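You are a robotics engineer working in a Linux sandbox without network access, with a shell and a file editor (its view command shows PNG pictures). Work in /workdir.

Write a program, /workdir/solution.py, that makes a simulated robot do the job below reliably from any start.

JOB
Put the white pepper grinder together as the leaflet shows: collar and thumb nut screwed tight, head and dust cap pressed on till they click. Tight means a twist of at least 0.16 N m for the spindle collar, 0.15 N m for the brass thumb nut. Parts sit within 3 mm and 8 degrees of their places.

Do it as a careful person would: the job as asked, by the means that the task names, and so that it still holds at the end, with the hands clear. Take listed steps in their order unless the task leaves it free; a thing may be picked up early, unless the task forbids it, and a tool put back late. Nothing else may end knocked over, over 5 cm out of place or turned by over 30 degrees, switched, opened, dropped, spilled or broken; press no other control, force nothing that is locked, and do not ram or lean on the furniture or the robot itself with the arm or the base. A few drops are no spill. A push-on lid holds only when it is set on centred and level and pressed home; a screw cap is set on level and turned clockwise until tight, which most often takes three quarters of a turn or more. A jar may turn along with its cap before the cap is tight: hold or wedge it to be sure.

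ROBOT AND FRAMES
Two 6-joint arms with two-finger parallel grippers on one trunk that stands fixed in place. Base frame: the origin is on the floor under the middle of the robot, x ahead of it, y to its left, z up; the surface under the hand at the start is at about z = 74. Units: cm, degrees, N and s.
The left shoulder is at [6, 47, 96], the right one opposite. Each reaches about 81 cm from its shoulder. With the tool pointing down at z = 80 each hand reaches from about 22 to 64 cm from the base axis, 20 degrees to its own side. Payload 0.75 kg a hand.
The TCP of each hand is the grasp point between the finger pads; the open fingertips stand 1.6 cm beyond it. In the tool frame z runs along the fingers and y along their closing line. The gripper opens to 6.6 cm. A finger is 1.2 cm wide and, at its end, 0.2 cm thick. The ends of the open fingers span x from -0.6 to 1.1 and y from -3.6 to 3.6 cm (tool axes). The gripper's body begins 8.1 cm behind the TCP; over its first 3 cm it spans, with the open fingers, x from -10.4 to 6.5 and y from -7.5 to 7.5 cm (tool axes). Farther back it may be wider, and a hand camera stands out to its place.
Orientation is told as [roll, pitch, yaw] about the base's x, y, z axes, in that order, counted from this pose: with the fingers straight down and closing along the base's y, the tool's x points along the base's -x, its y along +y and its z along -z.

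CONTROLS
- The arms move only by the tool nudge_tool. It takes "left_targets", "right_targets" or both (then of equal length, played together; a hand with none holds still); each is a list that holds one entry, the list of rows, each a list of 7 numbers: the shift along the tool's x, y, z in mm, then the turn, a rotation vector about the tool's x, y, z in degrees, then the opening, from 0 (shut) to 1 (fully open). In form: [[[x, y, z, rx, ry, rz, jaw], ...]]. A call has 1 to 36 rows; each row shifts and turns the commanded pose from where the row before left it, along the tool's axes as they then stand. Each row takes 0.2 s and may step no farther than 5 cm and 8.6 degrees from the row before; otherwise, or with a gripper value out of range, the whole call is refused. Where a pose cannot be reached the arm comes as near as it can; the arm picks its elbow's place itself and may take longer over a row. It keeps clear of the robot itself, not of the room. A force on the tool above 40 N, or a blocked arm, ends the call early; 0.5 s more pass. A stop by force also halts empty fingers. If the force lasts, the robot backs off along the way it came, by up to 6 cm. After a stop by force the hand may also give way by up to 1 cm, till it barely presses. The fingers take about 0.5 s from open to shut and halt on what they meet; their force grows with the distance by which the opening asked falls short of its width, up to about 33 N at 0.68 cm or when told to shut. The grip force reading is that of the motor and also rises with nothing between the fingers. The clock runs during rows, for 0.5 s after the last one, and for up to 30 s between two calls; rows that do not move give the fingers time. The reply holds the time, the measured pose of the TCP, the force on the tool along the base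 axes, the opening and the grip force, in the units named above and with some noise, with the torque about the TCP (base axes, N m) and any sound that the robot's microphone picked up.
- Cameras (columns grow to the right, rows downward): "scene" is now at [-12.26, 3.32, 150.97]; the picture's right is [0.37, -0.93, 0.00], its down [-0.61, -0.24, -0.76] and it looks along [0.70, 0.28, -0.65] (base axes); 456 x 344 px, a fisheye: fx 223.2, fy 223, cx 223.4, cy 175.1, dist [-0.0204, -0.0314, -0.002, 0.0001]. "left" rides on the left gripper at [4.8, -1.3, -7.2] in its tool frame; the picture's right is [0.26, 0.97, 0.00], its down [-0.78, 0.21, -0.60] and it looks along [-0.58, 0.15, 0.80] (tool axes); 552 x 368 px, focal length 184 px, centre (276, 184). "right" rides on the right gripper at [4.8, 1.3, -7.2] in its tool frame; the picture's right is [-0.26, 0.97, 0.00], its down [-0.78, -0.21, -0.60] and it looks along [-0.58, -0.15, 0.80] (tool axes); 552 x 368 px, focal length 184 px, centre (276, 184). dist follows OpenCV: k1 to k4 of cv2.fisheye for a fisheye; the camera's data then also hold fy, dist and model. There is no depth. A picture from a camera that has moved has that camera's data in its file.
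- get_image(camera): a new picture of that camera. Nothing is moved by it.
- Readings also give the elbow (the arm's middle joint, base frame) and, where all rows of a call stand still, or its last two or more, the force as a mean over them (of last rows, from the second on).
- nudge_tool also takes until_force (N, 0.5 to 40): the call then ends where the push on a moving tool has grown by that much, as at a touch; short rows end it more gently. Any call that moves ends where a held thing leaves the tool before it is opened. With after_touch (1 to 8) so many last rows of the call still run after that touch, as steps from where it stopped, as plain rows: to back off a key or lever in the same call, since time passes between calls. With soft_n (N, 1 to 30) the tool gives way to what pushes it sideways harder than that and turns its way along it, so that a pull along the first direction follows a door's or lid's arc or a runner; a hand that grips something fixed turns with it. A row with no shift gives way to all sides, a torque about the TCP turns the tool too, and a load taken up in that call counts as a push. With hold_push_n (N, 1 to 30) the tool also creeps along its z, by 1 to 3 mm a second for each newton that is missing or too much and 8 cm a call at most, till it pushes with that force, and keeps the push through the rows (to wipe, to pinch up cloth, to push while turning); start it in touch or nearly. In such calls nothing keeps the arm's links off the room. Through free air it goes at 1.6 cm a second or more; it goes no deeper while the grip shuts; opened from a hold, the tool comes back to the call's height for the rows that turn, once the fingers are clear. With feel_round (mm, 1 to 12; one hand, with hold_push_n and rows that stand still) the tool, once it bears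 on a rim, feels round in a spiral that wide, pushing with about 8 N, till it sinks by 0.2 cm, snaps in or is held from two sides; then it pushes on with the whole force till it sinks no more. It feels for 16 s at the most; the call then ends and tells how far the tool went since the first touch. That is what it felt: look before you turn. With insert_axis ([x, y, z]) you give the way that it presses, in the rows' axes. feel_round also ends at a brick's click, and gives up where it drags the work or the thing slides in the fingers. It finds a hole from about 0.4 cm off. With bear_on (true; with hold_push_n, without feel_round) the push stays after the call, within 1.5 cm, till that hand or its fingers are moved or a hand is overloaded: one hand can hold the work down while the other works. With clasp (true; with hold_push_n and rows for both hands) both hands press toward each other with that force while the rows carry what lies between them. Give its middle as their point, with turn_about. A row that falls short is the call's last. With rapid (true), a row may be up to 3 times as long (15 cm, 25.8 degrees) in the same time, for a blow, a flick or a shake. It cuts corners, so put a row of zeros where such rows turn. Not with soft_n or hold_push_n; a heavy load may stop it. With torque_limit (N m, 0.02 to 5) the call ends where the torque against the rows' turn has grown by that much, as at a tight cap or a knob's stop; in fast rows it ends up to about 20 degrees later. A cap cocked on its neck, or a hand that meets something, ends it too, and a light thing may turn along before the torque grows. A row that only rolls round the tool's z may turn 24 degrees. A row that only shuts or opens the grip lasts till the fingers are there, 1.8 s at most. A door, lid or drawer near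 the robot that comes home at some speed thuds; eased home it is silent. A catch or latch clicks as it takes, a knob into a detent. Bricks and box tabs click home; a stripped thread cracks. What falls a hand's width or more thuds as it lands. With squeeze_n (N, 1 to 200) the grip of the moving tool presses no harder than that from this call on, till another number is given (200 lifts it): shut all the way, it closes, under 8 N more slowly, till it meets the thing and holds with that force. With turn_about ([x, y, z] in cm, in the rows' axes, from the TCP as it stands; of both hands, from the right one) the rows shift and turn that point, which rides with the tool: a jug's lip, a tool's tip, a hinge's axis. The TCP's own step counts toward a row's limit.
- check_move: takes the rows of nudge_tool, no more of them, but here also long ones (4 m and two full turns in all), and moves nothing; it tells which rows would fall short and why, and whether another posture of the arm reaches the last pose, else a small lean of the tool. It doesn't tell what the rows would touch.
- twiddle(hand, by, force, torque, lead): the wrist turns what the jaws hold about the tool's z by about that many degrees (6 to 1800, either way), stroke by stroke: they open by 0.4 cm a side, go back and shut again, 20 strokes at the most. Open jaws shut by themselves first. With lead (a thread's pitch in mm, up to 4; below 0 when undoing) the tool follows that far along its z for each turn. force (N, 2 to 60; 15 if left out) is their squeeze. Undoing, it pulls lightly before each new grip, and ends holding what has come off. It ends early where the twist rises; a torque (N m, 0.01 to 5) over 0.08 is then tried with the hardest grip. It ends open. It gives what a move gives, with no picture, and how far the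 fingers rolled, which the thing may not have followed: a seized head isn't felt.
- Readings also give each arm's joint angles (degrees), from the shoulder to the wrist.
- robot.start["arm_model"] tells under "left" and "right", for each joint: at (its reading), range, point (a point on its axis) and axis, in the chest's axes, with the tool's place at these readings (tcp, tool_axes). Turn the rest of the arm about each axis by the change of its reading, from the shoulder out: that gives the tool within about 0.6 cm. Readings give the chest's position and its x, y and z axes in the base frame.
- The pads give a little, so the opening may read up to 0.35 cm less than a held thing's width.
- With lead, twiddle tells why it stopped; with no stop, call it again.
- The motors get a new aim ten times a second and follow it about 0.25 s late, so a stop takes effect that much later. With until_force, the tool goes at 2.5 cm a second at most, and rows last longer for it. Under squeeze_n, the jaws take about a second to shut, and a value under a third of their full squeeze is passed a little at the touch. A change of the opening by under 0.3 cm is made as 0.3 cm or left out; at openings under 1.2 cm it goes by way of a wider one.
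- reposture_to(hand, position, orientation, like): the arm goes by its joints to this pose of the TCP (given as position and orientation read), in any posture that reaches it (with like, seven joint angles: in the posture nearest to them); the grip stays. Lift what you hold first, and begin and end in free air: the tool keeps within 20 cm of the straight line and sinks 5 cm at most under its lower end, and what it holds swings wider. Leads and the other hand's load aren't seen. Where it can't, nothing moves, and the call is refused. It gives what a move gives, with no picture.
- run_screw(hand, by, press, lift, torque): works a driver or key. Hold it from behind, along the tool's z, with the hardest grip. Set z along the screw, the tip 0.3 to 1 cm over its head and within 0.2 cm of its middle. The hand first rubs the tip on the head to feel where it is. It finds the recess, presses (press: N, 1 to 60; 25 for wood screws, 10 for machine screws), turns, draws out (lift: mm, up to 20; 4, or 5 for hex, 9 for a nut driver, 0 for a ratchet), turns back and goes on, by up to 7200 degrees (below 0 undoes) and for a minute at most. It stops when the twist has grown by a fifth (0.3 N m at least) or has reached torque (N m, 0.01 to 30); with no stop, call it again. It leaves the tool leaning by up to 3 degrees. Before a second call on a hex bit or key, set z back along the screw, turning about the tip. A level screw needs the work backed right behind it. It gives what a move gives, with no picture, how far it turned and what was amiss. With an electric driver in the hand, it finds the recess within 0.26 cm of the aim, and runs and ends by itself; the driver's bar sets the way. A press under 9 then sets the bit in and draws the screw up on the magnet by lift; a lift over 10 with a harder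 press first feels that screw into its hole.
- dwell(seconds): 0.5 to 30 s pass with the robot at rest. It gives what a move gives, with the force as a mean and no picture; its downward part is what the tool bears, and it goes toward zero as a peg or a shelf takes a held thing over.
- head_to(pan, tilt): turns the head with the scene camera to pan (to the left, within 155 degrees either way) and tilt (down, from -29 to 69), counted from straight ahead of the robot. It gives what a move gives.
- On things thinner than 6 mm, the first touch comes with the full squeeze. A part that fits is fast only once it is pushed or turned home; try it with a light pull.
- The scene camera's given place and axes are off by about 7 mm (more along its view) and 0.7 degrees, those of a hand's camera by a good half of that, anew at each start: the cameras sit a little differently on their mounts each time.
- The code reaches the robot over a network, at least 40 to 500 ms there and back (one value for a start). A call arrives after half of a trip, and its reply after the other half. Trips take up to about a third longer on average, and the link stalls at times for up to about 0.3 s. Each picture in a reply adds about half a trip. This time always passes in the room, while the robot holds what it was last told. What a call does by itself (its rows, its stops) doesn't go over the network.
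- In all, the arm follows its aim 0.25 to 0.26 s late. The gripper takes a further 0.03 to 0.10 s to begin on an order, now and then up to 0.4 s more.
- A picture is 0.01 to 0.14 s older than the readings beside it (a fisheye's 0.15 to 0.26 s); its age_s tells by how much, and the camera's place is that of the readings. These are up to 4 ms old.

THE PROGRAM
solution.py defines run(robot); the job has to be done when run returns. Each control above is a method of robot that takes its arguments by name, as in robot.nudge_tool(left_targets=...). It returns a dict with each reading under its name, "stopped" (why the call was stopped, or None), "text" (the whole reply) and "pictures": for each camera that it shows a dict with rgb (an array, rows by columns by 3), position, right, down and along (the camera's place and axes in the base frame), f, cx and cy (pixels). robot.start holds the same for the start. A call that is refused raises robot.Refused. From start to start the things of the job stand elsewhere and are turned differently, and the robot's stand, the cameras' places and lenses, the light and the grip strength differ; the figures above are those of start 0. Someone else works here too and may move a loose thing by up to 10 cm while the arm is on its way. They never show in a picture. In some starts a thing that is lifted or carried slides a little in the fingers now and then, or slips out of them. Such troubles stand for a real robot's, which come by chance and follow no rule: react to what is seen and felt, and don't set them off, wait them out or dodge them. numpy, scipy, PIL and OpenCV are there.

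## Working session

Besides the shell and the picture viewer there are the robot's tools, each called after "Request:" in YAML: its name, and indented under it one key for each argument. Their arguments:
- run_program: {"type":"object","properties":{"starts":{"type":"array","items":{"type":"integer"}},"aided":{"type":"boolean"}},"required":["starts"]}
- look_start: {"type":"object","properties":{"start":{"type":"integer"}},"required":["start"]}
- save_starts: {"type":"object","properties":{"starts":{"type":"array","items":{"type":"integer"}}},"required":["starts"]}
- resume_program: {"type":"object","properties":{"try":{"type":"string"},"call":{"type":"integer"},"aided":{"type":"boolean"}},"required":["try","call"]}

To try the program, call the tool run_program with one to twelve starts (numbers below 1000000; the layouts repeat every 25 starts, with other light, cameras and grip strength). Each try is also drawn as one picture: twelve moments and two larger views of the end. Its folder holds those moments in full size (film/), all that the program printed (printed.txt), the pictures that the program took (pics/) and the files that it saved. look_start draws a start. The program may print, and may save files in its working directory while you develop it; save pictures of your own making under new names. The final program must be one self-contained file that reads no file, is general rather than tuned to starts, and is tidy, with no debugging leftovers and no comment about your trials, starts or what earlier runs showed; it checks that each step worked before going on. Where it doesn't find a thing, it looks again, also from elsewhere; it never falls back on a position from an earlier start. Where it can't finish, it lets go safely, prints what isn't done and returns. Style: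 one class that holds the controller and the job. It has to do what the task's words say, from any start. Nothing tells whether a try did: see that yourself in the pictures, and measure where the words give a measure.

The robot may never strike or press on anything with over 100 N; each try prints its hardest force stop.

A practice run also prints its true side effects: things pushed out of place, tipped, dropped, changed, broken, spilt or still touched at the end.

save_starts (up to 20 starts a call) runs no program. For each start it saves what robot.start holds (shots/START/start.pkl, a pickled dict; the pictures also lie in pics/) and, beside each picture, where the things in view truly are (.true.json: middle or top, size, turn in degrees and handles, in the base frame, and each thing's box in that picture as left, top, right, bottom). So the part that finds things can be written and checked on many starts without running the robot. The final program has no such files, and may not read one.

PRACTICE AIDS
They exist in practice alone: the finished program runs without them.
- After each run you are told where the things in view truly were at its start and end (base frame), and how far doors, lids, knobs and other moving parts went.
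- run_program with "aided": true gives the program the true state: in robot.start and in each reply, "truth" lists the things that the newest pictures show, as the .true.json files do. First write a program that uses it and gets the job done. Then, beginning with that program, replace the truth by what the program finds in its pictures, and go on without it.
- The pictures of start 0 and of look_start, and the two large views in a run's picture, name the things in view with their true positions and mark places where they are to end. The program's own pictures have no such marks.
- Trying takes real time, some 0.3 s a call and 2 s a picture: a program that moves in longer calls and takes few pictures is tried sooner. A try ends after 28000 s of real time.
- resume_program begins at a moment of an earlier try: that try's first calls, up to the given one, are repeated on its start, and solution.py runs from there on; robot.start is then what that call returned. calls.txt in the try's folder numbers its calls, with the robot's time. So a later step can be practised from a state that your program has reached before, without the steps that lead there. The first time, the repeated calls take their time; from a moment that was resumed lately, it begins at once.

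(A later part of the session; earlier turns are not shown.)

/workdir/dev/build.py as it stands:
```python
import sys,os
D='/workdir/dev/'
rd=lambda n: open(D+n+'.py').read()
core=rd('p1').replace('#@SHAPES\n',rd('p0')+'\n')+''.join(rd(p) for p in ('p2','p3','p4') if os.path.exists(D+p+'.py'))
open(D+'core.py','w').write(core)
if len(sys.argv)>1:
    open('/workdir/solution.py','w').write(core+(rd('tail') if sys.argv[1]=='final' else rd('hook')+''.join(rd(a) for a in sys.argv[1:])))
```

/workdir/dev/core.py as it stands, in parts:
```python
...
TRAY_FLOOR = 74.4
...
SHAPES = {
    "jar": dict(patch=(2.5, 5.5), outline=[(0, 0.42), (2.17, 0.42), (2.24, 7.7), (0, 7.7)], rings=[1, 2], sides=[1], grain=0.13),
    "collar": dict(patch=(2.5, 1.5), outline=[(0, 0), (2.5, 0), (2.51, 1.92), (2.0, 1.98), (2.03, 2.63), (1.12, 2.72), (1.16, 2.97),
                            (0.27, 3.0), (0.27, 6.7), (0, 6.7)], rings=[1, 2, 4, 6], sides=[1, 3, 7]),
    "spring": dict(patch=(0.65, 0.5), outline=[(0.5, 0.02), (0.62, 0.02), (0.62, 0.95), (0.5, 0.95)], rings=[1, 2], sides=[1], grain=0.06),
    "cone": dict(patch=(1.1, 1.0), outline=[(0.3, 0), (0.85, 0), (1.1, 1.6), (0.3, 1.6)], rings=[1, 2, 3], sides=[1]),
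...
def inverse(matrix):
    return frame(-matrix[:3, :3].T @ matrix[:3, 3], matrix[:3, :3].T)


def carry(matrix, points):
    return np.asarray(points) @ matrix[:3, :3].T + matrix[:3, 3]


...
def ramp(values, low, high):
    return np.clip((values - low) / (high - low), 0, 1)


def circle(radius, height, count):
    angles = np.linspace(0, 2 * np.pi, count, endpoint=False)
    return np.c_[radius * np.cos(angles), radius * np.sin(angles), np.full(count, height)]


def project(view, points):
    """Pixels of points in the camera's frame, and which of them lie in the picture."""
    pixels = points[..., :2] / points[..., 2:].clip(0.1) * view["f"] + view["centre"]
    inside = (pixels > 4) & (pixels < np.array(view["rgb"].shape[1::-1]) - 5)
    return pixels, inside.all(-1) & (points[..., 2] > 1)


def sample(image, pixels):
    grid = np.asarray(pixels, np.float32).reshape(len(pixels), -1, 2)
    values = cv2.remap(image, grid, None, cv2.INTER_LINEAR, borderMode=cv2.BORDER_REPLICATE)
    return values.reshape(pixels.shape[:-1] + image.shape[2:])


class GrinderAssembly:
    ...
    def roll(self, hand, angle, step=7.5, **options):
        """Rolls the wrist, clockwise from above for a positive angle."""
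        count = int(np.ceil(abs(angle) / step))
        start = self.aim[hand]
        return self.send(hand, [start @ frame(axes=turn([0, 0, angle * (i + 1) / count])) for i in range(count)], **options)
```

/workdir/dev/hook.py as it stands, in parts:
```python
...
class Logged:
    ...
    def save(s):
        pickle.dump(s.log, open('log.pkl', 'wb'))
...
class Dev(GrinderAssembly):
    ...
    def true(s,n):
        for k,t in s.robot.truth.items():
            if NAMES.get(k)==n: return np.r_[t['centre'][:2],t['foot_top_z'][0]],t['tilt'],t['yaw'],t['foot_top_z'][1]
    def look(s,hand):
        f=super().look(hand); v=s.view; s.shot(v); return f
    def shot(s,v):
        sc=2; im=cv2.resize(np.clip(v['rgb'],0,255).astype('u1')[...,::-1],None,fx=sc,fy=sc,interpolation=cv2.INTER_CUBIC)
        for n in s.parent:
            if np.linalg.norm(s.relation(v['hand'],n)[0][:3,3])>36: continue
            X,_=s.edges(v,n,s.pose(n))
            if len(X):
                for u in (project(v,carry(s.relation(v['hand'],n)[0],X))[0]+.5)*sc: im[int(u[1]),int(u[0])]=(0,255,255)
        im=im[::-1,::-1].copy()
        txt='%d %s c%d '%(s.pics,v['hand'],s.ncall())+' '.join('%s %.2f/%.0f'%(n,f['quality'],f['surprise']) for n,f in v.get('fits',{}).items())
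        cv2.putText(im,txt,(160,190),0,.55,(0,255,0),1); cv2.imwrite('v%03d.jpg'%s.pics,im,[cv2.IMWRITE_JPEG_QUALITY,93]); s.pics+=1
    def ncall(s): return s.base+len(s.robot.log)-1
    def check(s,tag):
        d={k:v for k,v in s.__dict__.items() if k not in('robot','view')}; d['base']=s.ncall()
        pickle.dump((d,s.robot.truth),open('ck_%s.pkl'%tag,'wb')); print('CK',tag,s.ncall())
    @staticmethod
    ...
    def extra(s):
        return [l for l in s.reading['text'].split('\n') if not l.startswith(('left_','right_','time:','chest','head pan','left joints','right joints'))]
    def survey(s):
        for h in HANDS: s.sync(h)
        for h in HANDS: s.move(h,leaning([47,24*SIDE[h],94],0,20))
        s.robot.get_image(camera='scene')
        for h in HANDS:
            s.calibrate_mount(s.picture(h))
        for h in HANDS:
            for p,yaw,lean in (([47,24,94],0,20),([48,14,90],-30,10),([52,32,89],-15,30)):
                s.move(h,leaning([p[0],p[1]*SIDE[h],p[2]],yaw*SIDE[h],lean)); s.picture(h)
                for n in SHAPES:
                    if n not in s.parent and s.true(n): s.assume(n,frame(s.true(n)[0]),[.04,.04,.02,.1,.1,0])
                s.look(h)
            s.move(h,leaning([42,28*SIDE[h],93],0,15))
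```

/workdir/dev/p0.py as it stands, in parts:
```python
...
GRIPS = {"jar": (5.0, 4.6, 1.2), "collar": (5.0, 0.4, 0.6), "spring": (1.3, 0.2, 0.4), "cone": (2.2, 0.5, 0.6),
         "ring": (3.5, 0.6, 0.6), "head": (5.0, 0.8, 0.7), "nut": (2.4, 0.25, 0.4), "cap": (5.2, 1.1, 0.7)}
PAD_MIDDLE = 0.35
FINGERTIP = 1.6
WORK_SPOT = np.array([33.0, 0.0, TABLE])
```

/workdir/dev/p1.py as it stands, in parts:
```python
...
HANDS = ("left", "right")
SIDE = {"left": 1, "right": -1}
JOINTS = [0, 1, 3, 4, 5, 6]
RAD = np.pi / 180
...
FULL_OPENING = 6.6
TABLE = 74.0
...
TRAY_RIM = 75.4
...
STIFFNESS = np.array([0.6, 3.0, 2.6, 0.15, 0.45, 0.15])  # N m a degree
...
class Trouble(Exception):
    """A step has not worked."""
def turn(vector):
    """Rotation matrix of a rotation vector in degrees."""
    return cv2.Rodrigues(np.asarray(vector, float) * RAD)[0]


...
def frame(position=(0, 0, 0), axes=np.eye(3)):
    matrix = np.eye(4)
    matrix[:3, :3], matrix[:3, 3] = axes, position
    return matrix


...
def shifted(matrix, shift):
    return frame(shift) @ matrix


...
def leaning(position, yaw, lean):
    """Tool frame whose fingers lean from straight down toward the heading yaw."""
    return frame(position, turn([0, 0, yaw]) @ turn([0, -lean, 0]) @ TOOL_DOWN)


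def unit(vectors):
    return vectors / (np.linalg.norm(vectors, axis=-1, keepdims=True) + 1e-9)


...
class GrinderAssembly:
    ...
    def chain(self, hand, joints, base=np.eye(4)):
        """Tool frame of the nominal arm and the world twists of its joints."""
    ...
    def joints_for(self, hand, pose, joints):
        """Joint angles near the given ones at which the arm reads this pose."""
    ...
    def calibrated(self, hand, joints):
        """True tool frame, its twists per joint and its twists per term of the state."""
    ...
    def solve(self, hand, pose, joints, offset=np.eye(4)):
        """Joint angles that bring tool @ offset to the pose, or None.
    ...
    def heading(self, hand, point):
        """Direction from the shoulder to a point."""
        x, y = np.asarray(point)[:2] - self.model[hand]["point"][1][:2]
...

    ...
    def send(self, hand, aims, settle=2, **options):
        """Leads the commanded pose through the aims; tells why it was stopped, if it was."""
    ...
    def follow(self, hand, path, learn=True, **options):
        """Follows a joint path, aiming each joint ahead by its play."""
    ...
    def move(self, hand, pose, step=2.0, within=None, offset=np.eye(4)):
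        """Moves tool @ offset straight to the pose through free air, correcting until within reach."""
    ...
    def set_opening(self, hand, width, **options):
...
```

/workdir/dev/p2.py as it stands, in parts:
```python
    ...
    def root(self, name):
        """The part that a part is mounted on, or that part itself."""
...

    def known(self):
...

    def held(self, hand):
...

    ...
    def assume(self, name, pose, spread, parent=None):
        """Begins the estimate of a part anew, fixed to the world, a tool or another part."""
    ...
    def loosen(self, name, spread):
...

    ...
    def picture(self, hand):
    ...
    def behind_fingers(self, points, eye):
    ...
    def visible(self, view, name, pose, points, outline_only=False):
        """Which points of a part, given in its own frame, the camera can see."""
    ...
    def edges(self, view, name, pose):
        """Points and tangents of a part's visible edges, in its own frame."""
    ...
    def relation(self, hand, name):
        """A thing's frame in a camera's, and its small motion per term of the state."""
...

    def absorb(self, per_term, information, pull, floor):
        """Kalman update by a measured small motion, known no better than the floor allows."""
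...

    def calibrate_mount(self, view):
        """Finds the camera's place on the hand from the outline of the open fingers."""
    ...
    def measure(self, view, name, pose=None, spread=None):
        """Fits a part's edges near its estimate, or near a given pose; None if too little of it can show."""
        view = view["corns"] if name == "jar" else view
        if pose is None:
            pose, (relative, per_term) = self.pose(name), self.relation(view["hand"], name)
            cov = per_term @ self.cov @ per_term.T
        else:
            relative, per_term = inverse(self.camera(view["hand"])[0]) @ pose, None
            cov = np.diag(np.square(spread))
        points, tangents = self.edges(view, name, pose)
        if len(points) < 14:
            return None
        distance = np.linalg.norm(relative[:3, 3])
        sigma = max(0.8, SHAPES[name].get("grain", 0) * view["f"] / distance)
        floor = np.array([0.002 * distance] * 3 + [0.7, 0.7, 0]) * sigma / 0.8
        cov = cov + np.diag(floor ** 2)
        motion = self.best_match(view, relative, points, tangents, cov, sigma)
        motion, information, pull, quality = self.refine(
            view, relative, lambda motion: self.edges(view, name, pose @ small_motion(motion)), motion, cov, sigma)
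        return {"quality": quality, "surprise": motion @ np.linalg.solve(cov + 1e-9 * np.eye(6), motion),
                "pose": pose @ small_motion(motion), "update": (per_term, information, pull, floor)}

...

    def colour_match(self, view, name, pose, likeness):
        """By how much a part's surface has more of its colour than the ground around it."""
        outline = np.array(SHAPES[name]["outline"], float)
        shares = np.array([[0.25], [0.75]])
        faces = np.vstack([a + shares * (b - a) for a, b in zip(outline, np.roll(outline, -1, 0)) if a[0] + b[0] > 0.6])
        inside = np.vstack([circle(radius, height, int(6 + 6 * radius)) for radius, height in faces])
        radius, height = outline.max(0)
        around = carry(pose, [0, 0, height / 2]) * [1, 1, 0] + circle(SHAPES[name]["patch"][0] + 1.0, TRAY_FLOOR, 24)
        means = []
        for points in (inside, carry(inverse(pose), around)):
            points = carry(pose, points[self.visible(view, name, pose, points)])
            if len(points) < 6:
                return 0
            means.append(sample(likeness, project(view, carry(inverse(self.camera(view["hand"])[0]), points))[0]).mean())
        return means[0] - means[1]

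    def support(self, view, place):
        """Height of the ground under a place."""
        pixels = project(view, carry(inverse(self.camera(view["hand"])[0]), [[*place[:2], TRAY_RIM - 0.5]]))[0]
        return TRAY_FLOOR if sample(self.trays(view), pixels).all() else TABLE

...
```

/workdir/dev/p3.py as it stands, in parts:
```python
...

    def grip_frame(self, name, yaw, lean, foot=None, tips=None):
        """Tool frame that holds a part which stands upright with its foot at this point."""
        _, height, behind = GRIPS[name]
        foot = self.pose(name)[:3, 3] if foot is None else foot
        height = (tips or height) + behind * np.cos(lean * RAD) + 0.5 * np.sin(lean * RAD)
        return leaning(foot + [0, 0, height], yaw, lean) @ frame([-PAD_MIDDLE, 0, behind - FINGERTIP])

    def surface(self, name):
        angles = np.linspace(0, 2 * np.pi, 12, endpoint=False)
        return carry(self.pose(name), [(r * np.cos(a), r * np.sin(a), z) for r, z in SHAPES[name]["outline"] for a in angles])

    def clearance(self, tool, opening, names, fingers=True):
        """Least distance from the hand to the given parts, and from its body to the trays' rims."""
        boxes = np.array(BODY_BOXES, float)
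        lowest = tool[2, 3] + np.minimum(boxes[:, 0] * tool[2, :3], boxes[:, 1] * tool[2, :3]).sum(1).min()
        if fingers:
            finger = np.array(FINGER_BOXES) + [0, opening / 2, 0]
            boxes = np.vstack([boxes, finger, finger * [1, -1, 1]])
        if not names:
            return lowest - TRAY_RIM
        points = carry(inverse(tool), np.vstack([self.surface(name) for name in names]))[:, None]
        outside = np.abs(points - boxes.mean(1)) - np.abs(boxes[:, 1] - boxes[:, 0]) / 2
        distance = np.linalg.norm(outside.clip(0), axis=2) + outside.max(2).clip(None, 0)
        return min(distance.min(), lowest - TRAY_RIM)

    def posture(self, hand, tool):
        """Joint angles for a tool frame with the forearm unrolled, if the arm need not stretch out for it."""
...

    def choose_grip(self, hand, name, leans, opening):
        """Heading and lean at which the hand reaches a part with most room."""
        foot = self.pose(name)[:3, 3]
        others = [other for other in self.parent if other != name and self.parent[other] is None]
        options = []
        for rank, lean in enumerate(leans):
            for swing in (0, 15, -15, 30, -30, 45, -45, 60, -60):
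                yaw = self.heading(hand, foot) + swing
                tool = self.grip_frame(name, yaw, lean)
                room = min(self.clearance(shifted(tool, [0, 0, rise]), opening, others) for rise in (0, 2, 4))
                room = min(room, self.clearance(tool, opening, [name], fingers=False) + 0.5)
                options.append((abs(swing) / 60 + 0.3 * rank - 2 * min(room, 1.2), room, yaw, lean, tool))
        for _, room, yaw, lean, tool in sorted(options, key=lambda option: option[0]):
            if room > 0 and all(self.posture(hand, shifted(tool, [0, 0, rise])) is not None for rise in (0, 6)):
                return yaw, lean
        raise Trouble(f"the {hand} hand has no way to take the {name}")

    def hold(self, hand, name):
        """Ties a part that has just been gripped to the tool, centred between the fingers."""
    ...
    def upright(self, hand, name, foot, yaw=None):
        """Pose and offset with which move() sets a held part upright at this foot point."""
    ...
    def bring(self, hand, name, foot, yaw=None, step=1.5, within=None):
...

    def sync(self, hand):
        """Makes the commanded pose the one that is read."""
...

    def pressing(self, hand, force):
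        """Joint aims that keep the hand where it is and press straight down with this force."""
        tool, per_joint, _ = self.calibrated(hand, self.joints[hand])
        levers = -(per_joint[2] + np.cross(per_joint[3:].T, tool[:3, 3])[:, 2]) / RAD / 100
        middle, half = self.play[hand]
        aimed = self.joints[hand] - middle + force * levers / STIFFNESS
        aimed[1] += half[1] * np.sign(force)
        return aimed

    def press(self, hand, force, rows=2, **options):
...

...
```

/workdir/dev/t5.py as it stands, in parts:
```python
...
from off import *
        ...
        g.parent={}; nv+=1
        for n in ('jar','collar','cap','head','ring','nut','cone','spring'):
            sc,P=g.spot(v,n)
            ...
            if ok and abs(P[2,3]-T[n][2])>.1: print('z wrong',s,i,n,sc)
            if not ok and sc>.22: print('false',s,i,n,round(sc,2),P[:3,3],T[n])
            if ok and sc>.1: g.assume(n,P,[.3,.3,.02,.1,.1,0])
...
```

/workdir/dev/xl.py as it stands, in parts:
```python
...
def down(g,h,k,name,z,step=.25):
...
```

```bash
cd /workdir && python - <<'E'
p='dev/p2.py'; s=open(p).read()
old=s[s.index('    def colour_match('):s.index('    def support(')]
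new='''    def colour_match(self, view, name, pose, likeness):
        """By how much a part's surface has more of its colour than the ground around it, if both show."""
        camera = self.camera(view["hand"])[0]
        outline = np.array(SHAPES[name]["outline"], float)
        shares = np.array([[0.25], [0.75]])
        faces = np.vstack([a + shares * (b - a) for a, b in zip(outline, np.roll(outline, -1, 0)) if a[0] + b[0] > 0.6])
        inside = np.vstack([circle(radius, height, int(6 + 6 * radius)) for radius, height in faces])
        middle = carry(pose, [0, 0, outline[:, 1].max() / 2])
        around = middle * [1, 1, 0] + circle(SHAPES[name]["patch"][0] + 0.9, TRAY_FLOOR, 24)
        everything = np.vstack([carry(pose, inside)[::4], around])
        free = project(view, carry(inverse(camera), everything))[1] & ~self.behind_fingers(everything, camera[:3, 3])
        values = []
        for points in (inside, carry(inverse(pose), around)):
            points = carry(pose, points[self.visible(view, name, pose, points)])
            if len(points) < 6:
                return 0
            values.append(sample(likeness, project(view, carry(inverse(camera), points))[0]))
        return (values[0].mean() - np.sqrt(np.mean(values[1] ** 2))) * ramp(free.mean(), 0.6, 0.95)

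'''
s=s.replace(old,new)
open(p,'w').write(s)
p='dev/t5.py'; s=open(p).read()
s=s.replace("('jar','collar','cap','head','ring','nut','cone','spring')","('head','nut','collar','jar','ring','cone','cap','spring')").replace("not ok and sc>.22","not ok and sc>.18").replace("e<3.2","e<3.5")
open(p,'w').write(s)
E
python dev/t5.py 025_start5{0,3,5,6,7,8,9} 025_start61
```

```text
false 025_start50 9 ring 0.23 [ 59.55 -21.16  74.4 ] [59.4 16.5 74.4]
false 025_start55 2 cone 0.33 [56.74 26.81 74.4 ] [60.1 28.9 74.4]
false 025_start55 2 spring 0.21 [57.54 27.14 74.4 ] [52.1 29.  74.4]
jar 24 true [0.03 0.05 0.14 0.23 0.4 ] 41 false [0.09 0.09 0.11 0.15]
collar 32 true [0.   0.23 0.31 0.42 0.47] 22 false [0.04 0.05 0.06 0.06]
spring 29 true [0.17 0.24 0.29 0.34 0.39] 51 false [0.13 0.14 0.17 0.21]
cone 26 true [0.07 0.34 0.45 0.54 0.69] 54 false [0.14 0.15 0.18 0.33]
ring 32 true [0.16 0.3  0.54 0.59 0.67] 48 false [0.15 0.15 0.16 0.23]
head 36 true [0.04 0.33 0.44 0.53 0.68] 1 false [0.01]
nut 35 true [0.32 0.37 0.4  0.43 0.51] 3 false [0.   0.   0.02]
cap 36 true [0.01 0.12 0.27 0.42 0.56] 33 false [0.07 0.08 0.09 0.15]
2.4426677763462066
```

```bash
cd /workdir && cp dev/p3.py dev/old/p3_a.py && python - <<'E'
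p='dev/p0.py'; s=open(p).read()
s=s.replace('''PAD_MIDDLE = 0.35''','''LEANS = (20, 25, 30, 12, 38, 0, 46)
JAR_LEANS = (45, 52, 40, 60, 68, 76)

# Heights of a part's foot over the jar's: where it comes to rest by itself, and where it is home.
HEIGHTS = {"collar": (9.1, 8.28), "spring": (11.33, 11.33), "cone": (12.38, 12.38), "ring": (11.08, 11.08),
           "head": (10.8, 10.28), "nut": (14.58, 13.98), "cap": (13.1, 12.88)}
SNAP_FITS = ("head", "cap")
# Degrees of one stroke of the wrist, and of all strokes at the most.
THREADS = {"collar": (140, 1300), "nut": (290, 3400)}
JAR_TOP = 9.75
SPINDLE_TOP = 15.0
PAD_MIDDLE = 0.35''')
open(p,'w').write(s)
p='dev/p1.py'; s=open(p).read()
s=s.replace('''JOINTS = [''','''OTHER = {"left": "right", "right": "left"}
JOINTS = [''')
open(p,'w').write(s)
s=open('dev/old/p3_a.py').read()
def grab(a,b): return s[s.index('    def %s('%a):(s.index('    def %s('%b) if b else len(s))]
p3='''
    def look(self, hand, seek=()):
        """Takes a picture and updates the parts in it; tells for each that should show whether it did."""
        view = self.picture(hand)
        eye = self.camera(hand)[0][:3, 3]
        distance = {name: np.linalg.norm(self.pose(name)[:3, 3] - eye) for name in self.known()}
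        found = {}
        for name in sorted(distance, key=lambda name: (name in ("jar", "spring"), distance[name])):
            fit = distance[name] < 36 and self.measure(view, name)
            if fit:
                found[name] = fit["quality"] > LEAST_QUALITY.get(name, 0.38) and fit["surprise"] < 25
                if found[name]:
                    self.absorb(*fit["update"])
        for name in seek:
            if name not in self.known():
                found[name] = self.discover(view, name)
        return found

    def discover(self, view, name):
        score, pose = self.spot(view, name)
        if score < LEAST_SCORE.get(name, 0.27):
            return False
        self.assume(name, pose, [0.15, 0.15, 0.02, 0.1, 0.1, 0])
        fit = self.measure(view, name, spread=[0.15, 0.15, 0.02, 0.1, 0.1, 0])
        self.loosen(name, [3, 3, 0, 0, 0, 0])
        if fit:
            self.absorb(*fit["update"])
        return True

    def overview(self, hand, place):
        """Brings a hand's camera over a place on the table."""
        yaw = self.heading(hand, place)
        self.opening[hand] = FULL_OPENING
        for back in (7, 11, 16, 22):
            tool = leaning(np.r_[place[:2], 93] - back * turn([0, 0, yaw])[:, 0], yaw, 18)
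            if self.posture(hand, tool) is not None:
                return self.swing(hand, tool)

    def find(self, *names):
        """Looks for parts from one place after another, first where they were last."""
        places = [self.pose(name)[:2, 3] for name in names if name in self.parent]
        places += [np.array([x, y * side], float) for x, y in SEARCH_PLACES for side in (1, -1)]
        for place in places:
            missing = [name for name in SEARCH_ORDER if name not in self.known() and name not in self.done[1:]]
            if not set(names) & set(missing):
                return
            hand = "left" if place[1] > 0 else "right"
            if not self.held(hand):
                self.park(OTHER[hand])
                self.rise(hand)
                self.overview(hand, place)
                self.look(hand, seek=missing)
        missing = [name for name in names if name not in self.known()]
        if missing:
            raise Trouble(f"the {missing[0]} is nowhere to be seen")

    # --------------------------------------------------------------- handling

'''+grab('grip_frame','surface')+'''    def surface(self, name):
        return carry(self.pose(name), np.vstack([circle(radius, height, 12) for radius, height in SHAPES[name]["outline"]]))

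'''+grab('clearance','choose_grip')+'''    def rise(self, hand):
        """Draws a hand up out of whatever stands on the table."""
        tool = self.tool(hand)
        if tool[2, 3] < 85:
            self.move(hand, shifted(tool, [0, 0, 86 - tool[2, 3]]), step=1.2)

    def park(self, hand):
        tool = leaning([40, 19 * SIDE[hand], 93], -30 * SIDE[hand], 15)
        if np.linalg.norm((self.tool(hand) - tool)[:3, 3]) > 2:
            self.rise(hand)
            self.swing(hand, tool)

    def obstacles(self, name):
        return [other for other in self.known() if self.root(other) != name and self.parent[self.root(other)] is None]

    def choose_grip(self, hand, name, opening):
        """Heading and lean at which the hand reaches a part with most room."""
        foot = self.pose(name)[:3, 3]
        own = [part for part in self.known() if self.root(part) == name]
        options = []
        for rank, lean in enumerate(JAR_LEANS if name == "jar" else LEANS):
            for swing in (0, 15, -15, 30, -30, 45, -45, 60, -60):
                yaw = self.heading(hand, foot) + swing
                tool = self.grip_frame(name, yaw, lean)
                way = [self.before_grip(name, tool, distance) for distance in (0, 2, 4, 7, 10)]
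                room = min(self.clearance(pose, opening, self.obstacles(name)) for pose in way)
                room = min(room, self.clearance(tool, opening, own, fingers=False) + 0.5)
                options.append((abs(swing) / 60 + 0.2 * rank - 2 * min(room, 1.2), room, yaw, lean, way))
        for _, room, yaw, lean, way in sorted(options, key=lambda option: option[0]):
            if room > 0 and all(self.posture(hand, pose) is not None for pose in (way[0], way[-1])):
                return yaw, lean
        raise Trouble(f"the {hand} hand has no way to take the {name}")

    def before_grip(self, name, tool, distance):
        """The jar is approached along the fingers and from above, all else from straight above."""
        return shifted(tool, distance * (unit([0, 0, 0.3] - tool[:3, 2]) if name == "jar" else np.array([0, 0, 1])))

'''+grab('hold','pick')+'''    def grips(self, hand, name):
        return abs(self.reading[hand + "_grip_width"] - GRIPS[name][0] + 0.2) < 0.45

    def check_grip(self, hand):
        name = self.held(hand)
        if name and self.reading[hand + "_grip_width"] < GRIPS[name][0] - 0.75:
            self.assume(name, frame([*self.pose(name)[:2, 3], TABLE]), [3, 3, 0, 0, 0, 0])
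            self.lost.add(name)
            raise Trouble(f"the {name} has slipped out of the hand")

    def take(self, hand, name):
        """Closes in on a part, seeing at each stage that it is still there, and grips it."""
        opening = min(FULL_OPENING, GRIPS[name][0] + 2.0)
        yaw, lean = self.choose_grip(hand, name, opening)
        self.opening[hand] = opening
        self.swing(hand, self.before_grip(name, self.grip_frame(name, yaw, lean), 10))
        if not self.look(hand).get(name):
            return False
        for distance, step, within in ((6, 1.5, None), (2.8, 1.0, 0.4), (0, 0.4, 0.15)):
            self.move(hand, self.before_grip(name, self.grip_frame(name, yaw, lean), distance), step, within)
            if not self.look(hand).get(name, True):
                return False
        self.set_opening(hand, 0)
        if not self.grips(hand, name):
            self.set_opening(hand, opening)
            return False
        self.hold(hand, name)
        return True

    def fetch(self, name):
        """Gets a part into the nearer hand, looking for it anew whenever it is not where it was."""
        for _ in range(6):
            if self.parent.get(name) in HANDS:
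                break
            self.find(name)
            hand = "left" if self.pose(name)[1, 3] > 0 else "right"
            if name == "jar" or np.linalg.norm((self.pose(name)[:3, 3] - self.tool(OTHER[hand])[:3, 3])[:2]) < 24:
                self.park(OTHER[hand])
            if np.linalg.norm((self.pose(name)[:3, 3] - self.tool(hand)[:3, 3])[:2]) > 20:
                self.park(hand)
            if not self.take(hand, name):
                self.lost.add(name)
                self.move(hand, self.before_grip(name, self.tool(hand), 5), step=1.0)
        if self.parent.get(name) not in HANDS:
            raise Trouble(f"the {name} cannot be picked up")
        return self.parent[name]

'''+grab('upright','sync')+'''    def transport(self, hand, name, goal):
        """Carries a part to over a place, as low as the things on the way allow."""
        start, yaw = self.pose(name)[:3, 3], self.heading(hand, goal)
        pose, offset = self.upright(hand, name, start)
        first = np.arctan2(pose[1, 0], pose[0, 0]) / RAD
        others = self.obstacles(name)
        surfaces = np.vstack([self.surface(other) for other in others] + [[0, 0, 0]])
        for height in np.arange(TRAY_RIM + 0.7, 93, 1.0):
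            feet = np.linspace([*start[:2], height], [*goal[:2], height], 12)
            room = min(self.clearance(frame(foot, turn([0, 0, angle])) @ inverse(offset), GRIPS[name][0], others)
                       for foot, angle in zip(feet[1:], np.linspace(first, yaw, 12)[1:]))
            tall = surfaces[surfaces[:, 2] > height - 0.8]
            near = np.linalg.norm(tall[:, None, :2] - feet[1:, :2], axis=2) < SHAPES[name]["patch"][0] + 1
            if room > 1 and not near.any():
                break
        self.bring(hand, name, feet[0], step=0.6, within=0.4)
        self.bring(hand, name, feet[-1], yaw, step=1.2)

'''+grab('sync','pressing')+'''    def press(self, hand, force, joints=None):
        """Aims the joints so that the hand stays at these angles, or where it is, and presses straight down."""
        joints = self.joints[hand] if joints is None else joints
        tool, per_joint, _ = self.calibrated(hand, joints)
        levers = -(per_joint[2] + np.cross(per_joint[3:].T, tool[:3, 3])[:, 2]) / RAD / 100
        middle, half = self.play[hand]
        aimed = joints - middle + force * levers / STIFFNESS
        aimed[1] += half[1] * np.sign(force)
        path = np.linspace(self.joints_for(hand, self.aim[hand], joints), aimed, 3)[1:]
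        return self.send(hand, [self.chain(hand, joints)[0] for joints in path])

'''+grab('roll',None)
open('dev/p3.py','w').write(p3)
p='dev/p0.py'; s=open(p).read()
s+='''
SEARCH_ORDER = ("head", "nut", "collar", "jar", "ring", "cone", "cap", "spring")
SEARCH_PLACES = [(55, 24), (54, 4), (60, 34), (40, 18), (30, 6), (66, 12), (27, 24), (42, 38), (62, 50), (26, 44)]
LEAST_SCORE = {"jar": 0.16, "spring": 0.22}
LEAST_QUALITY = {"jar": 0.2, "spring": 0.3}
'''
open(p,'w').write(s)
p='dev/p2.py'; s=open(p).read()
old=s[s.index("        if pose is None:\n            pose, (rel"):s.index("        points, tangents = self.edges(view, name, pose)\n        if len(points) < 14")]
new='''        if pose is None:
            pose, (relative, per_term) = self.pose(name), self.relation(view["hand"], name)
        else:
            relative, per_term = inverse(self.camera(view["hand"])[0]) @ pose, None
        cov = per_term @ self.cov @ per_term.T if spread is None else np.diag(np.square(spread))
'''
s=s.replace(old,new); open(p,'w').write(s)
E
cat > dev/p4.py <<'E'

    # -------------------------------------------------------------- the stack

    def on_axis(self, height):
        return carry(self.pose("jar"), [0, 0, height])

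    def in_stack(self, name):
        """Where a part's foot is in the jar's frame."""
        return carry(inverse(self.pose("jar")), self.pose(name)[:3, 3])

    def stack_top(self):
        return JAR_TOP if "collar" not in self.done else SPINDLE_TOP + (0.55 if "nut" in self.done else 0)

    def stand_jar(self, spread=0.3):
        """Takes the jar as standing on the table, near where it was thought to be."""
        self.assume("jar", frame([*self.pose("jar")[:2, 3], TABLE]), [spread, spread, 0.02, 0.1, 0.1, 0])

    def sees_stack(self, hand):
        return any(seen for name, seen in self.look(hand).items() if self.root(name) == "jar")

    def side_frame(self, hand, height, lean, back):
        """Tool frame that points at the jar's axis from the side."""
        yaw = -75 * SIDE[hand]
        return leaning(self.on_axis(height) - back * turn([0, 0, yaw])[:, 0], yaw, lean)

    def watch(self, hand):
        """Stations a hand so that its camera sees the stack from the side."""
        tool = self.side_frame(hand, 12.5, 60, 10)
        if np.linalg.norm((self.tool(hand) - tool)[:3, 3]) > 2:
            self.opening[hand] = FULL_OPENING
            self.park(hand)
            self.swing(hand, tool)
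        for spread in (0.4, 1.0):
            if self.sees_stack(hand):
                return
            self.stand_jar(spread)
        if not self.sees_stack(hand):
            self.lost.add("jar")
            raise Trouble("the jar is not where it was")

    def place_jar(self):
        """Has the jar stand where both hands can work on it."""
        if "jar" in self.known() and not self.parent["jar"] and np.linalg.norm(self.on_axis(0) - WORK_SPOT) < 2.5:
            return
        hand = self.fetch("jar")
        self.transport(hand, "jar", WORK_SPOT)
        self.loosen("jar", SLIDE)
        self.look(hand)
        self.bring(hand, "jar", WORK_SPOT + [0, 0, 0.8], step=0.4, within=0.25)
        self.lower(hand, "jar", WORK_SPOT - [0, 0, 0.4])
        self.stand_jar()
        self.press(hand, 0)
        self.set_opening(hand, FULL_OPENING)
        self.look(hand)
        self.move(hand, self.before_grip("jar", self.tool(hand), 9), step=0.8)
        standing = self.sees_stack(hand)
        self.park(hand)
        if not standing:
            self.lost.add("jar")
            raise Trouble("the jar is not seen standing")

    def lower(self, hand, name, foot):
        pose, offset = self.upright(hand, name, foot)
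        return self.follow(hand, self.path(hand, pose, 0.25, offset), learn=False)

    def see_held(self, hand, name):
        """Looks at a held part from both sides, allowing for more and more of a slide in the fingers."""
        for slide in (0.15, 1, 2.5):
            self.loosen(name, slide * SLIDE)
            if any([self.look(each).get(name) for each in (hand, OTHER[hand])]):
                return

    def align(self, hand, name):
        """Holds a part just over the stack, on its axis."""
        for _ in range(4):
            self.bring(hand, name, self.on_axis(self.stack_top() + 0.45), step=0.5, within=0.08)
            self.see_held(hand, name)
            if np.hypot(*self.in_stack(name)[:2]) < 0.09:
                return

    def slide_on(self, hand, name):
        """Lowers a part over the stack to where it rests; tells whether it got there."""
        rest = HEIGHTS[name][0]
        stages = [self.stack_top() - 0.8] if self.stack_top() - rest > 1.5 else []
        for height in stages + [rest - 0.15]:
            self.lower(hand, name, self.on_axis(height))
            if self.in_stack(name)[2] > max(height, rest) + 0.35:
                self.lower(hand, name, self.on_axis(height - 0.2))
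            if self.in_stack(name)[2] > max(height, rest) + 0.35:
                return False
        return True

    def snap(self, hand, name, since):
        """Presses a held part down, harder and harder, until it clicks."""
        for force in (5, 9, 13, 17, 21, 25, 29):
            if any("snap" in sound or "click" in sound for sound in self.sounds[since:]):
                return True
            pose, offset = self.upright(hand, name, self.on_axis(self.in_stack(name)[2]))
            self.press(hand, force, self.solve(hand, pose, self.joints[hand], offset))
        return any("snap" in sound or "click" in sound for sound in self.sounds[since:])

    def set_on(self, hand, name):
        """Carries a held part over the stack, sets it on and lets go."""
        if np.hypot(*self.in_stack(name)[:2]) > 3:
            beside = self.on_axis(self.stack_top() + 1.8) + [8, 11 * SIDE[hand], 0]
            self.transport(hand, name, beside)
            self.watch(OTHER[hand])
            self.bring(hand, name, beside)
            self.loosen(name, SLIDE)
            self.look(hand)
        for _ in range(4):
            self.bring(hand, name, self.on_axis(self.stack_top() + 1.8), self.heading(hand, self.on_axis(0)), step=1.0)
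            self.loosen(name, SLIDE)
            self.see_held(hand, name)
            self.align(hand, name)
            since = len(self.sounds)
            if self.slide_on(hand, name) and (name not in SNAP_FITS or self.snap(hand, name, since)):
                break
            self.bring(hand, name, self.on_axis(self.stack_top() + 0.6), step=0.4)
            self.stand_jar()
        else:
            raise Trouble(f"the {name} does not go on")
        self.press(hand, 0)
        height = HEIGHTS[name][name in SNAP_FITS]
        self.assume(name, self.pose("jar") @ frame([0, 0, height]), [0.06, 0.06, 0.2, 1.5, 1.5, 0], "jar")
        self.set_opening(hand, min(FULL_OPENING, GRIPS[name][0] + 2.0))
        self.stand_jar()
        self.draw_up(hand)
        self.check_place(hand, name, height)

    def draw_up(self, hand):
        """Lifts the open fingers straight up, clear of the stack."""
        tool = self.tool(hand)
        self.move(hand, shifted(tool, [0, 0, max(0, self.on_axis(SPINDLE_TOP + 3.8)[2] - tool[2, 3])]), step=0.7)

    def check_place(self, hand, name, height):
        for spread in (0.1, 0.4, 0.8):
            self.loosen(name, [0, 0, spread, 0, 0, 0])
            if any([self.look(each).get(name) for each in (hand, OTHER[hand])]):
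                if abs(self.in_stack(name)[2] - height) < 0.3:
                    return
                raise Trouble(f"the {name} is not seated")
        self.assume(name, frame(self.on_axis(0) + [5, 5 * SIDE[hand], 0]), [3, 3, 0, 0, 0, 0])
        self.lost.add(name)
        raise Trouble(f"the {name} is not on the grinder")

    # --------------------------------------------------------------- screwing

    def hold_jar(self, hand):
        self.watch(hand)
        for back, rise, step in ((8, 2, 1.5), (4.4, 0.8, 0.7)):
            self.move(hand, self.side_frame(hand, 6.3 + rise, 85, back), step)
            self.look(hand)
        self.move(hand, self.side_frame(hand, 6.4, 85, 0.9), step=0.4, within=0.2)
        self.set_opening(hand, 0)
        if not self.grips(hand, "jar"):
            raise Trouble("the jar cannot be held")
        self.press(hand, 4)

    def free_jar(self, hand):
        self.press(hand, 0)
        self.set_opening(hand, FULL_OPENING)
        self.stand_jar()
        self.move(hand, shifted(self.tool(hand) @ frame([0, 0, -7]), [0, 0, 1.5]), step=0.7)
        self.move(hand, self.side_frame(hand, 12.5, 60, 10), step=1.5)

    def screwing_frame(self, hand, name, rise, offset):
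        """Upright tool frame round a part, at the heading that the hand has."""
        across = self.tool(hand)[:3, 1]
        tcp = self.pose(name)[:3, 3] + [0, 0, GRIPS[name][1] + FINGERTIP + rise]
        return leaning(tcp, np.arctan2(-across[0], across[1]) / RAD, 0) @ frame([-offset, 0, 0])

    def twist(self, hand):
        return self.reading[hand + "_torque"][2]

    def tighten(self, hand, name, idle, room):
        """Turns on in small steps till the twist is firm; gives the highest twist that two steps in a row had."""
        twists, peak = [0], 0
        for count in range(min(16, int(room / 3))):
            self.roll(hand, 3)
            if not self.grips(hand, name):
                break
            twists.append(self.twist(hand) - idle)
            peak = max(peak, min(twists[-2:]))
            if peak > FIRM_TWIST or (count > 4 and max(twists[-4:]) < 0.06):
                break
        return peak

    def screw(self, hand, name):
        """Screws a part down stroke by stroke while the other hand holds the jar."""
        stroke, most = THREADS[name]
        opening = min(FULL_OPENING, GRIPS[name][0] + 1.8)
        first = 160 if hand == "left" else 160 - stroke
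        self.hold_jar(OTHER[hand])
        self.move(hand, self.screwing_frame(hand, name, 1.6, 0.1), step=1.0)
        turned, idle, peaks = 0, [0.05], []
        while not peaks or (peaks[-1] < FIRM_TWIST and sum(peak > LEAST_TWIST for peak in peaks) < 3):
            if turned > most or len(peaks) > 12:
                raise Trouble(f"the {name} does not get tight")
            self.roll(hand, SIDE[hand] * (self.joints[hand][5] - first))
            self.loosen("jar", [0.1, 0.1, 0.02, 0.1, 0.1, 0])
            self.loosen(name, [0, 0, 0.1, 0, 0, 0])
            self.look(hand)
            seating = bool(peaks) and peaks[-1] > 0.08
            self.move(hand, self.screwing_frame(hand, name, 0, PAD_MIDDLE if seating else 0.15), step=0.4, within=0.12)
            self.press(hand, 0)
            self.set_opening(hand, 0)
            if self.grips(hand, name):
                self.press(hand, 3)
                if seating or self.roll(hand, stroke, step=6, torque_limit=0.12) or self.twist(hand) > np.median(idle) + 0.1:
                    room = stroke + 12 - abs(self.joints[hand][5] - first)
                    peaks.append(self.tighten(hand, name, np.median(idle), room))
                else:
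                    idle.append(self.twist(hand))
            turned += max(30, abs(self.joints[hand][5] - first))
            self.press(hand, 0)
            self.set_opening(hand, opening)
        self.loosen(name, [0, 0, 0.15, 0, 0, 0])
        self.draw_up(hand)
        self.free_jar(OTHER[hand])
        self.check_place(hand, name, HEIGHTS[name][1])

    # ---------------------------------------------------------------- the job

    def wake(self):
        for hand in HANDS:
            self.sync(hand)
        for hand in HANDS:
            self.overview(hand, np.array([55, 24 * SIDE[hand]]))
            self.calibrate_mount(self.picture(hand))

    def fit(self, name):
        """One step of the leaflet."""
        self.place_jar()
        if name == "jar":
            return
        hand = "left" if name not in self.parent or self.pose(name)[1, 3] > 0 else "right"
        if self.parent.get(name) != "jar":
            hand = self.fetch(name)
            self.set_on(hand, name)
        if name in THREADS:
            self.screw(hand, name)
        self.park(hand)

    def clear_hands(self):
        """Lets go of the stack and draws back from it; a part in the hand is kept."""
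        for hand in sorted(HANDS, key=lambda hand: self.tool(hand)[2, 2]):
            tool = self.tool(hand)
            near = "jar" in self.parent and np.linalg.norm((tool[:3, 3] - self.on_axis(0))[:2]) < 7
            if not self.held(hand):
                self.press(hand, 0)
                self.set_opening(hand, FULL_OPENING)
                if near and tool[2, 2] > -0.4:
                    self.free_jar(hand)
                elif near:
                    self.draw_up(hand)
                self.park(hand)

    def assemble(self):
        self.wake()
        self.find(*SHAPES)
        for name in SHAPES:
            for attempt in range(5):
                try:
                    self.fit(name)
                    break
                except Trouble as trouble:
                    print(f"{name}: {trouble}")
                    self.clear_hands()
            else:
                break
            self.done.append(name)
        for hand in HANDS:
            self.park(hand)
        print("Not done:", [name for name in SHAPES if name not in self.done])
E
cat >> dev/p0.py <<'E'
SLIDE = np.array([0.15, 0.02, 0.15, 0.7, 3.0, 0])
FIRM_TWIST = 0.27
LEAST_TWIST = 0.17
E
python - <<'E'
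p='/workdir/dev/hook.py'; s=open(p).read()
old=s[s.index("    def look(s,hand):"):s.index("    def shot(s,v):")]
new='''    def picture(s,hand):
        s.view=super().picture(hand); s.view['fits']={}; return s.view
    def measure(s,view,name,pose=None,spread=None):
        f=super().measure(view,name,pose,spread)
        if f and pose is None: view['fits'][name]=f
        return f
    def look(s,hand,seek=()):
        f=super().look(hand,seek); s.shot(s.view)
        s.log('look',hand,'v%d'%(s.pics-1),' '.join('%s%s %.2f/%.0f'%('' if f.get(n) else '!',n,x['quality'],x['surprise']) for n,x in s.view['fits'].items())); return f
    def spot(s,view,name):
        o=super().spot(view,name); t=s.true(name); s.log('spot',name,'%.2f'%o[0],o[1] is not None and o[1][:3,3],t and t[:2]); return o
    def log(s,*a):
        with open('trace.txt','a') as f: print('c%d'%s.ncall(),*a,file=f)
    def rel(s,n):
        a,b=s.true(n),s.true('jar')
        return (a[0]-b[0],a[1],'jar',b[0],b[1]) if a and b else None
    def call(s,control,**k):
        o=super().call(control,**k); e=s.extra()
        if e or o['stopped']: s.log('EVENT',control,[x for x in k if x.endswith('targets')],e,o['left_force'],o['right_force'])
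        return o
    def fit(s,n):
        s.check(n+str(s.ncall()),False); s.log('=== FIT',n); super().fit(n); s.log('=== DONE',n,s.rel(n))
    def take(s,h,n):
        o=super().take(h,n); t=s.true(n); s.log('take',h,n,o,s.reading[h+'_grip_width'],s.reading[h+'_grip_force'],s.pose(n)[:3,3],t and t[:2]); return o
    def choose_grip(s,*a):
        o=super().choose_grip(*a); s.log('grip',a[:2],np.array(o[:2])); return o
    def align(s,h,n):
        super().align(h,n); s.log('aligned',n,s.in_stack(n),s.rel(n))
    def lower(s,h,n,foot):
        o=super().lower(h,n,foot); s.log('lower',n,'to %.2f'%(foot[2]-74),s.in_stack(n),s.reading[h+'_force']); return o
    def snap(s,h,n,since):
        c=s.ncall(); o=super().snap(h,n,since); s.log('snap',n,o,s.ncall()-c,s.in_stack(n),s.reading[h+'_force']); s.note('%s:snap%d'%(n,s.ncall()-c) if o else n+':NOSNAP'); return o
    def check_place(s,h,n,z):
        try: super().check_place(h,n,z)
        finally: s.log('place',n,z,s.in_stack(n),s.rel(n))
    def note(s,t): s.__dict__.setdefault('notes',[]).append(t)
    def tighten(s,h,n,idle,room):
        c=len(s.robot.log); p=super().tighten(h,n,idle,room)
        s.log('tighten',n,'idle %.2f peak %.2f'%(idle,p),[(o[h+'_torque'][2],o[OTHER[h]+'_torque'][2],o[h+'_grip_width']) for _,_,o in s.robot.log[c:]]); s.note('%s:%.2f'%(n,p)); return p
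    def screwing_frame(s,h,n,*a):
        a1,b=s.true(n),s.true('jar'); s.log('stroke',n,s.in_stack(n),s.rel(n),a1 and b and (a1[2]-b[2]+180)%360-180); return super().screwing_frame(h,n,*a)
'''
s=s.replace(old,new).replace("for n in s.parent:\n            if np.linalg.norm(s.relation","for n in s.known():\n            if np.linalg.norm(s.relation")
s=s.replace("def check(s,tag):","def check(s,tag,say=True):").replace("; print('CK',tag,s.ncall())","\n        if say: print('CK',tag,s.ncall())")
s=s[:s.index("    def survey(s):")]
open(p,'w').write(s)
E
cat > dev/full.py <<'E'
def run(robot):
    r = Logged(robot); g = Dev(r)
    try: g.assemble()
    finally:
        r.log=[(n,k,{a:b for a,b in o.items() if a!='pictures'} if i>40 else o) for i,(n,k,o) in enumerate(r.log)]; r.save()
        print(*getattr(g,'notes',[]),'grip',max(o.get('left_grip_force',0) for _,_,o in r.log))
E
python dev/build.py full && python -c "import solution"
```

```text
(no output)
```

Request:
run_program:
  starts: [53]
  aided: true

```text
start 53: the program ran to its end; ended at 943 s after 682 calls; force stops 0; side effects: grinder spring is still touched; picture: runs/026_start53/film.png
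truly, at the start (base frame, cm): white pepper jar middle [50.1, 9.2, 78.8], turned 85.0 degrees; cone burr middle [61.9, 36.1, 75.2], turned 72.0 degrees; ring burr middle [59.3, 28.0, 75.5], turned 72.0 degrees; spindle collar middle [51.7, 30.4, 77.7], turned 72.0 degrees; grinder head middle [50.5, -12.4, 76.2], turned 88.0 degrees; brass thumb nut middle [54.1, -21.0, 75.1], turned 88.0 degrees; dust cap middle [58.9, -12.7, 75.9], turned 88.0 degrees; purple tray middle [54.3, -16.5, 74.7], turned -92.0 degrees; teal tray middle [56.7, 33.0, 74.7], turned -108.0 degrees
truly, at the end (base frame, cm): white pepper jar middle [33.9, -0.8, 78.8], turned 63.0 degrees; coil spring middle [39.7, 18.9, 91.8], turned 39.0 degrees; spindle collar middle [33.9, -0.8, 85.7], turned 18.0 degrees; grinder head middle [50.5, -12.4, 76.2], turned 88.0 degrees; brass thumb nut middle [54.1, -21.0, 75.1], turned 88.0 degrees; dust cap middle [58.9, -12.7, 75.9], turned 88.0 degrees; purple tray middle [54.3, -16.5, 74.7], turned -92.0 degrees; teal tray middle [56.7, 33.0, 74.7], turned -108.0 degrees; leaflet middle [81.1, 8.7, 87.3], turned -90.0 degrees
spring: the spring does not go on
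spring: the spring does not go on
spring: the spring does not go on
spring: the spring does not go on
spring: the spring does not go on
Not done: ['spring', 'cone', 'ring', 'head', 'nut', 'cap']
collar:0.29 grip 27.0
```

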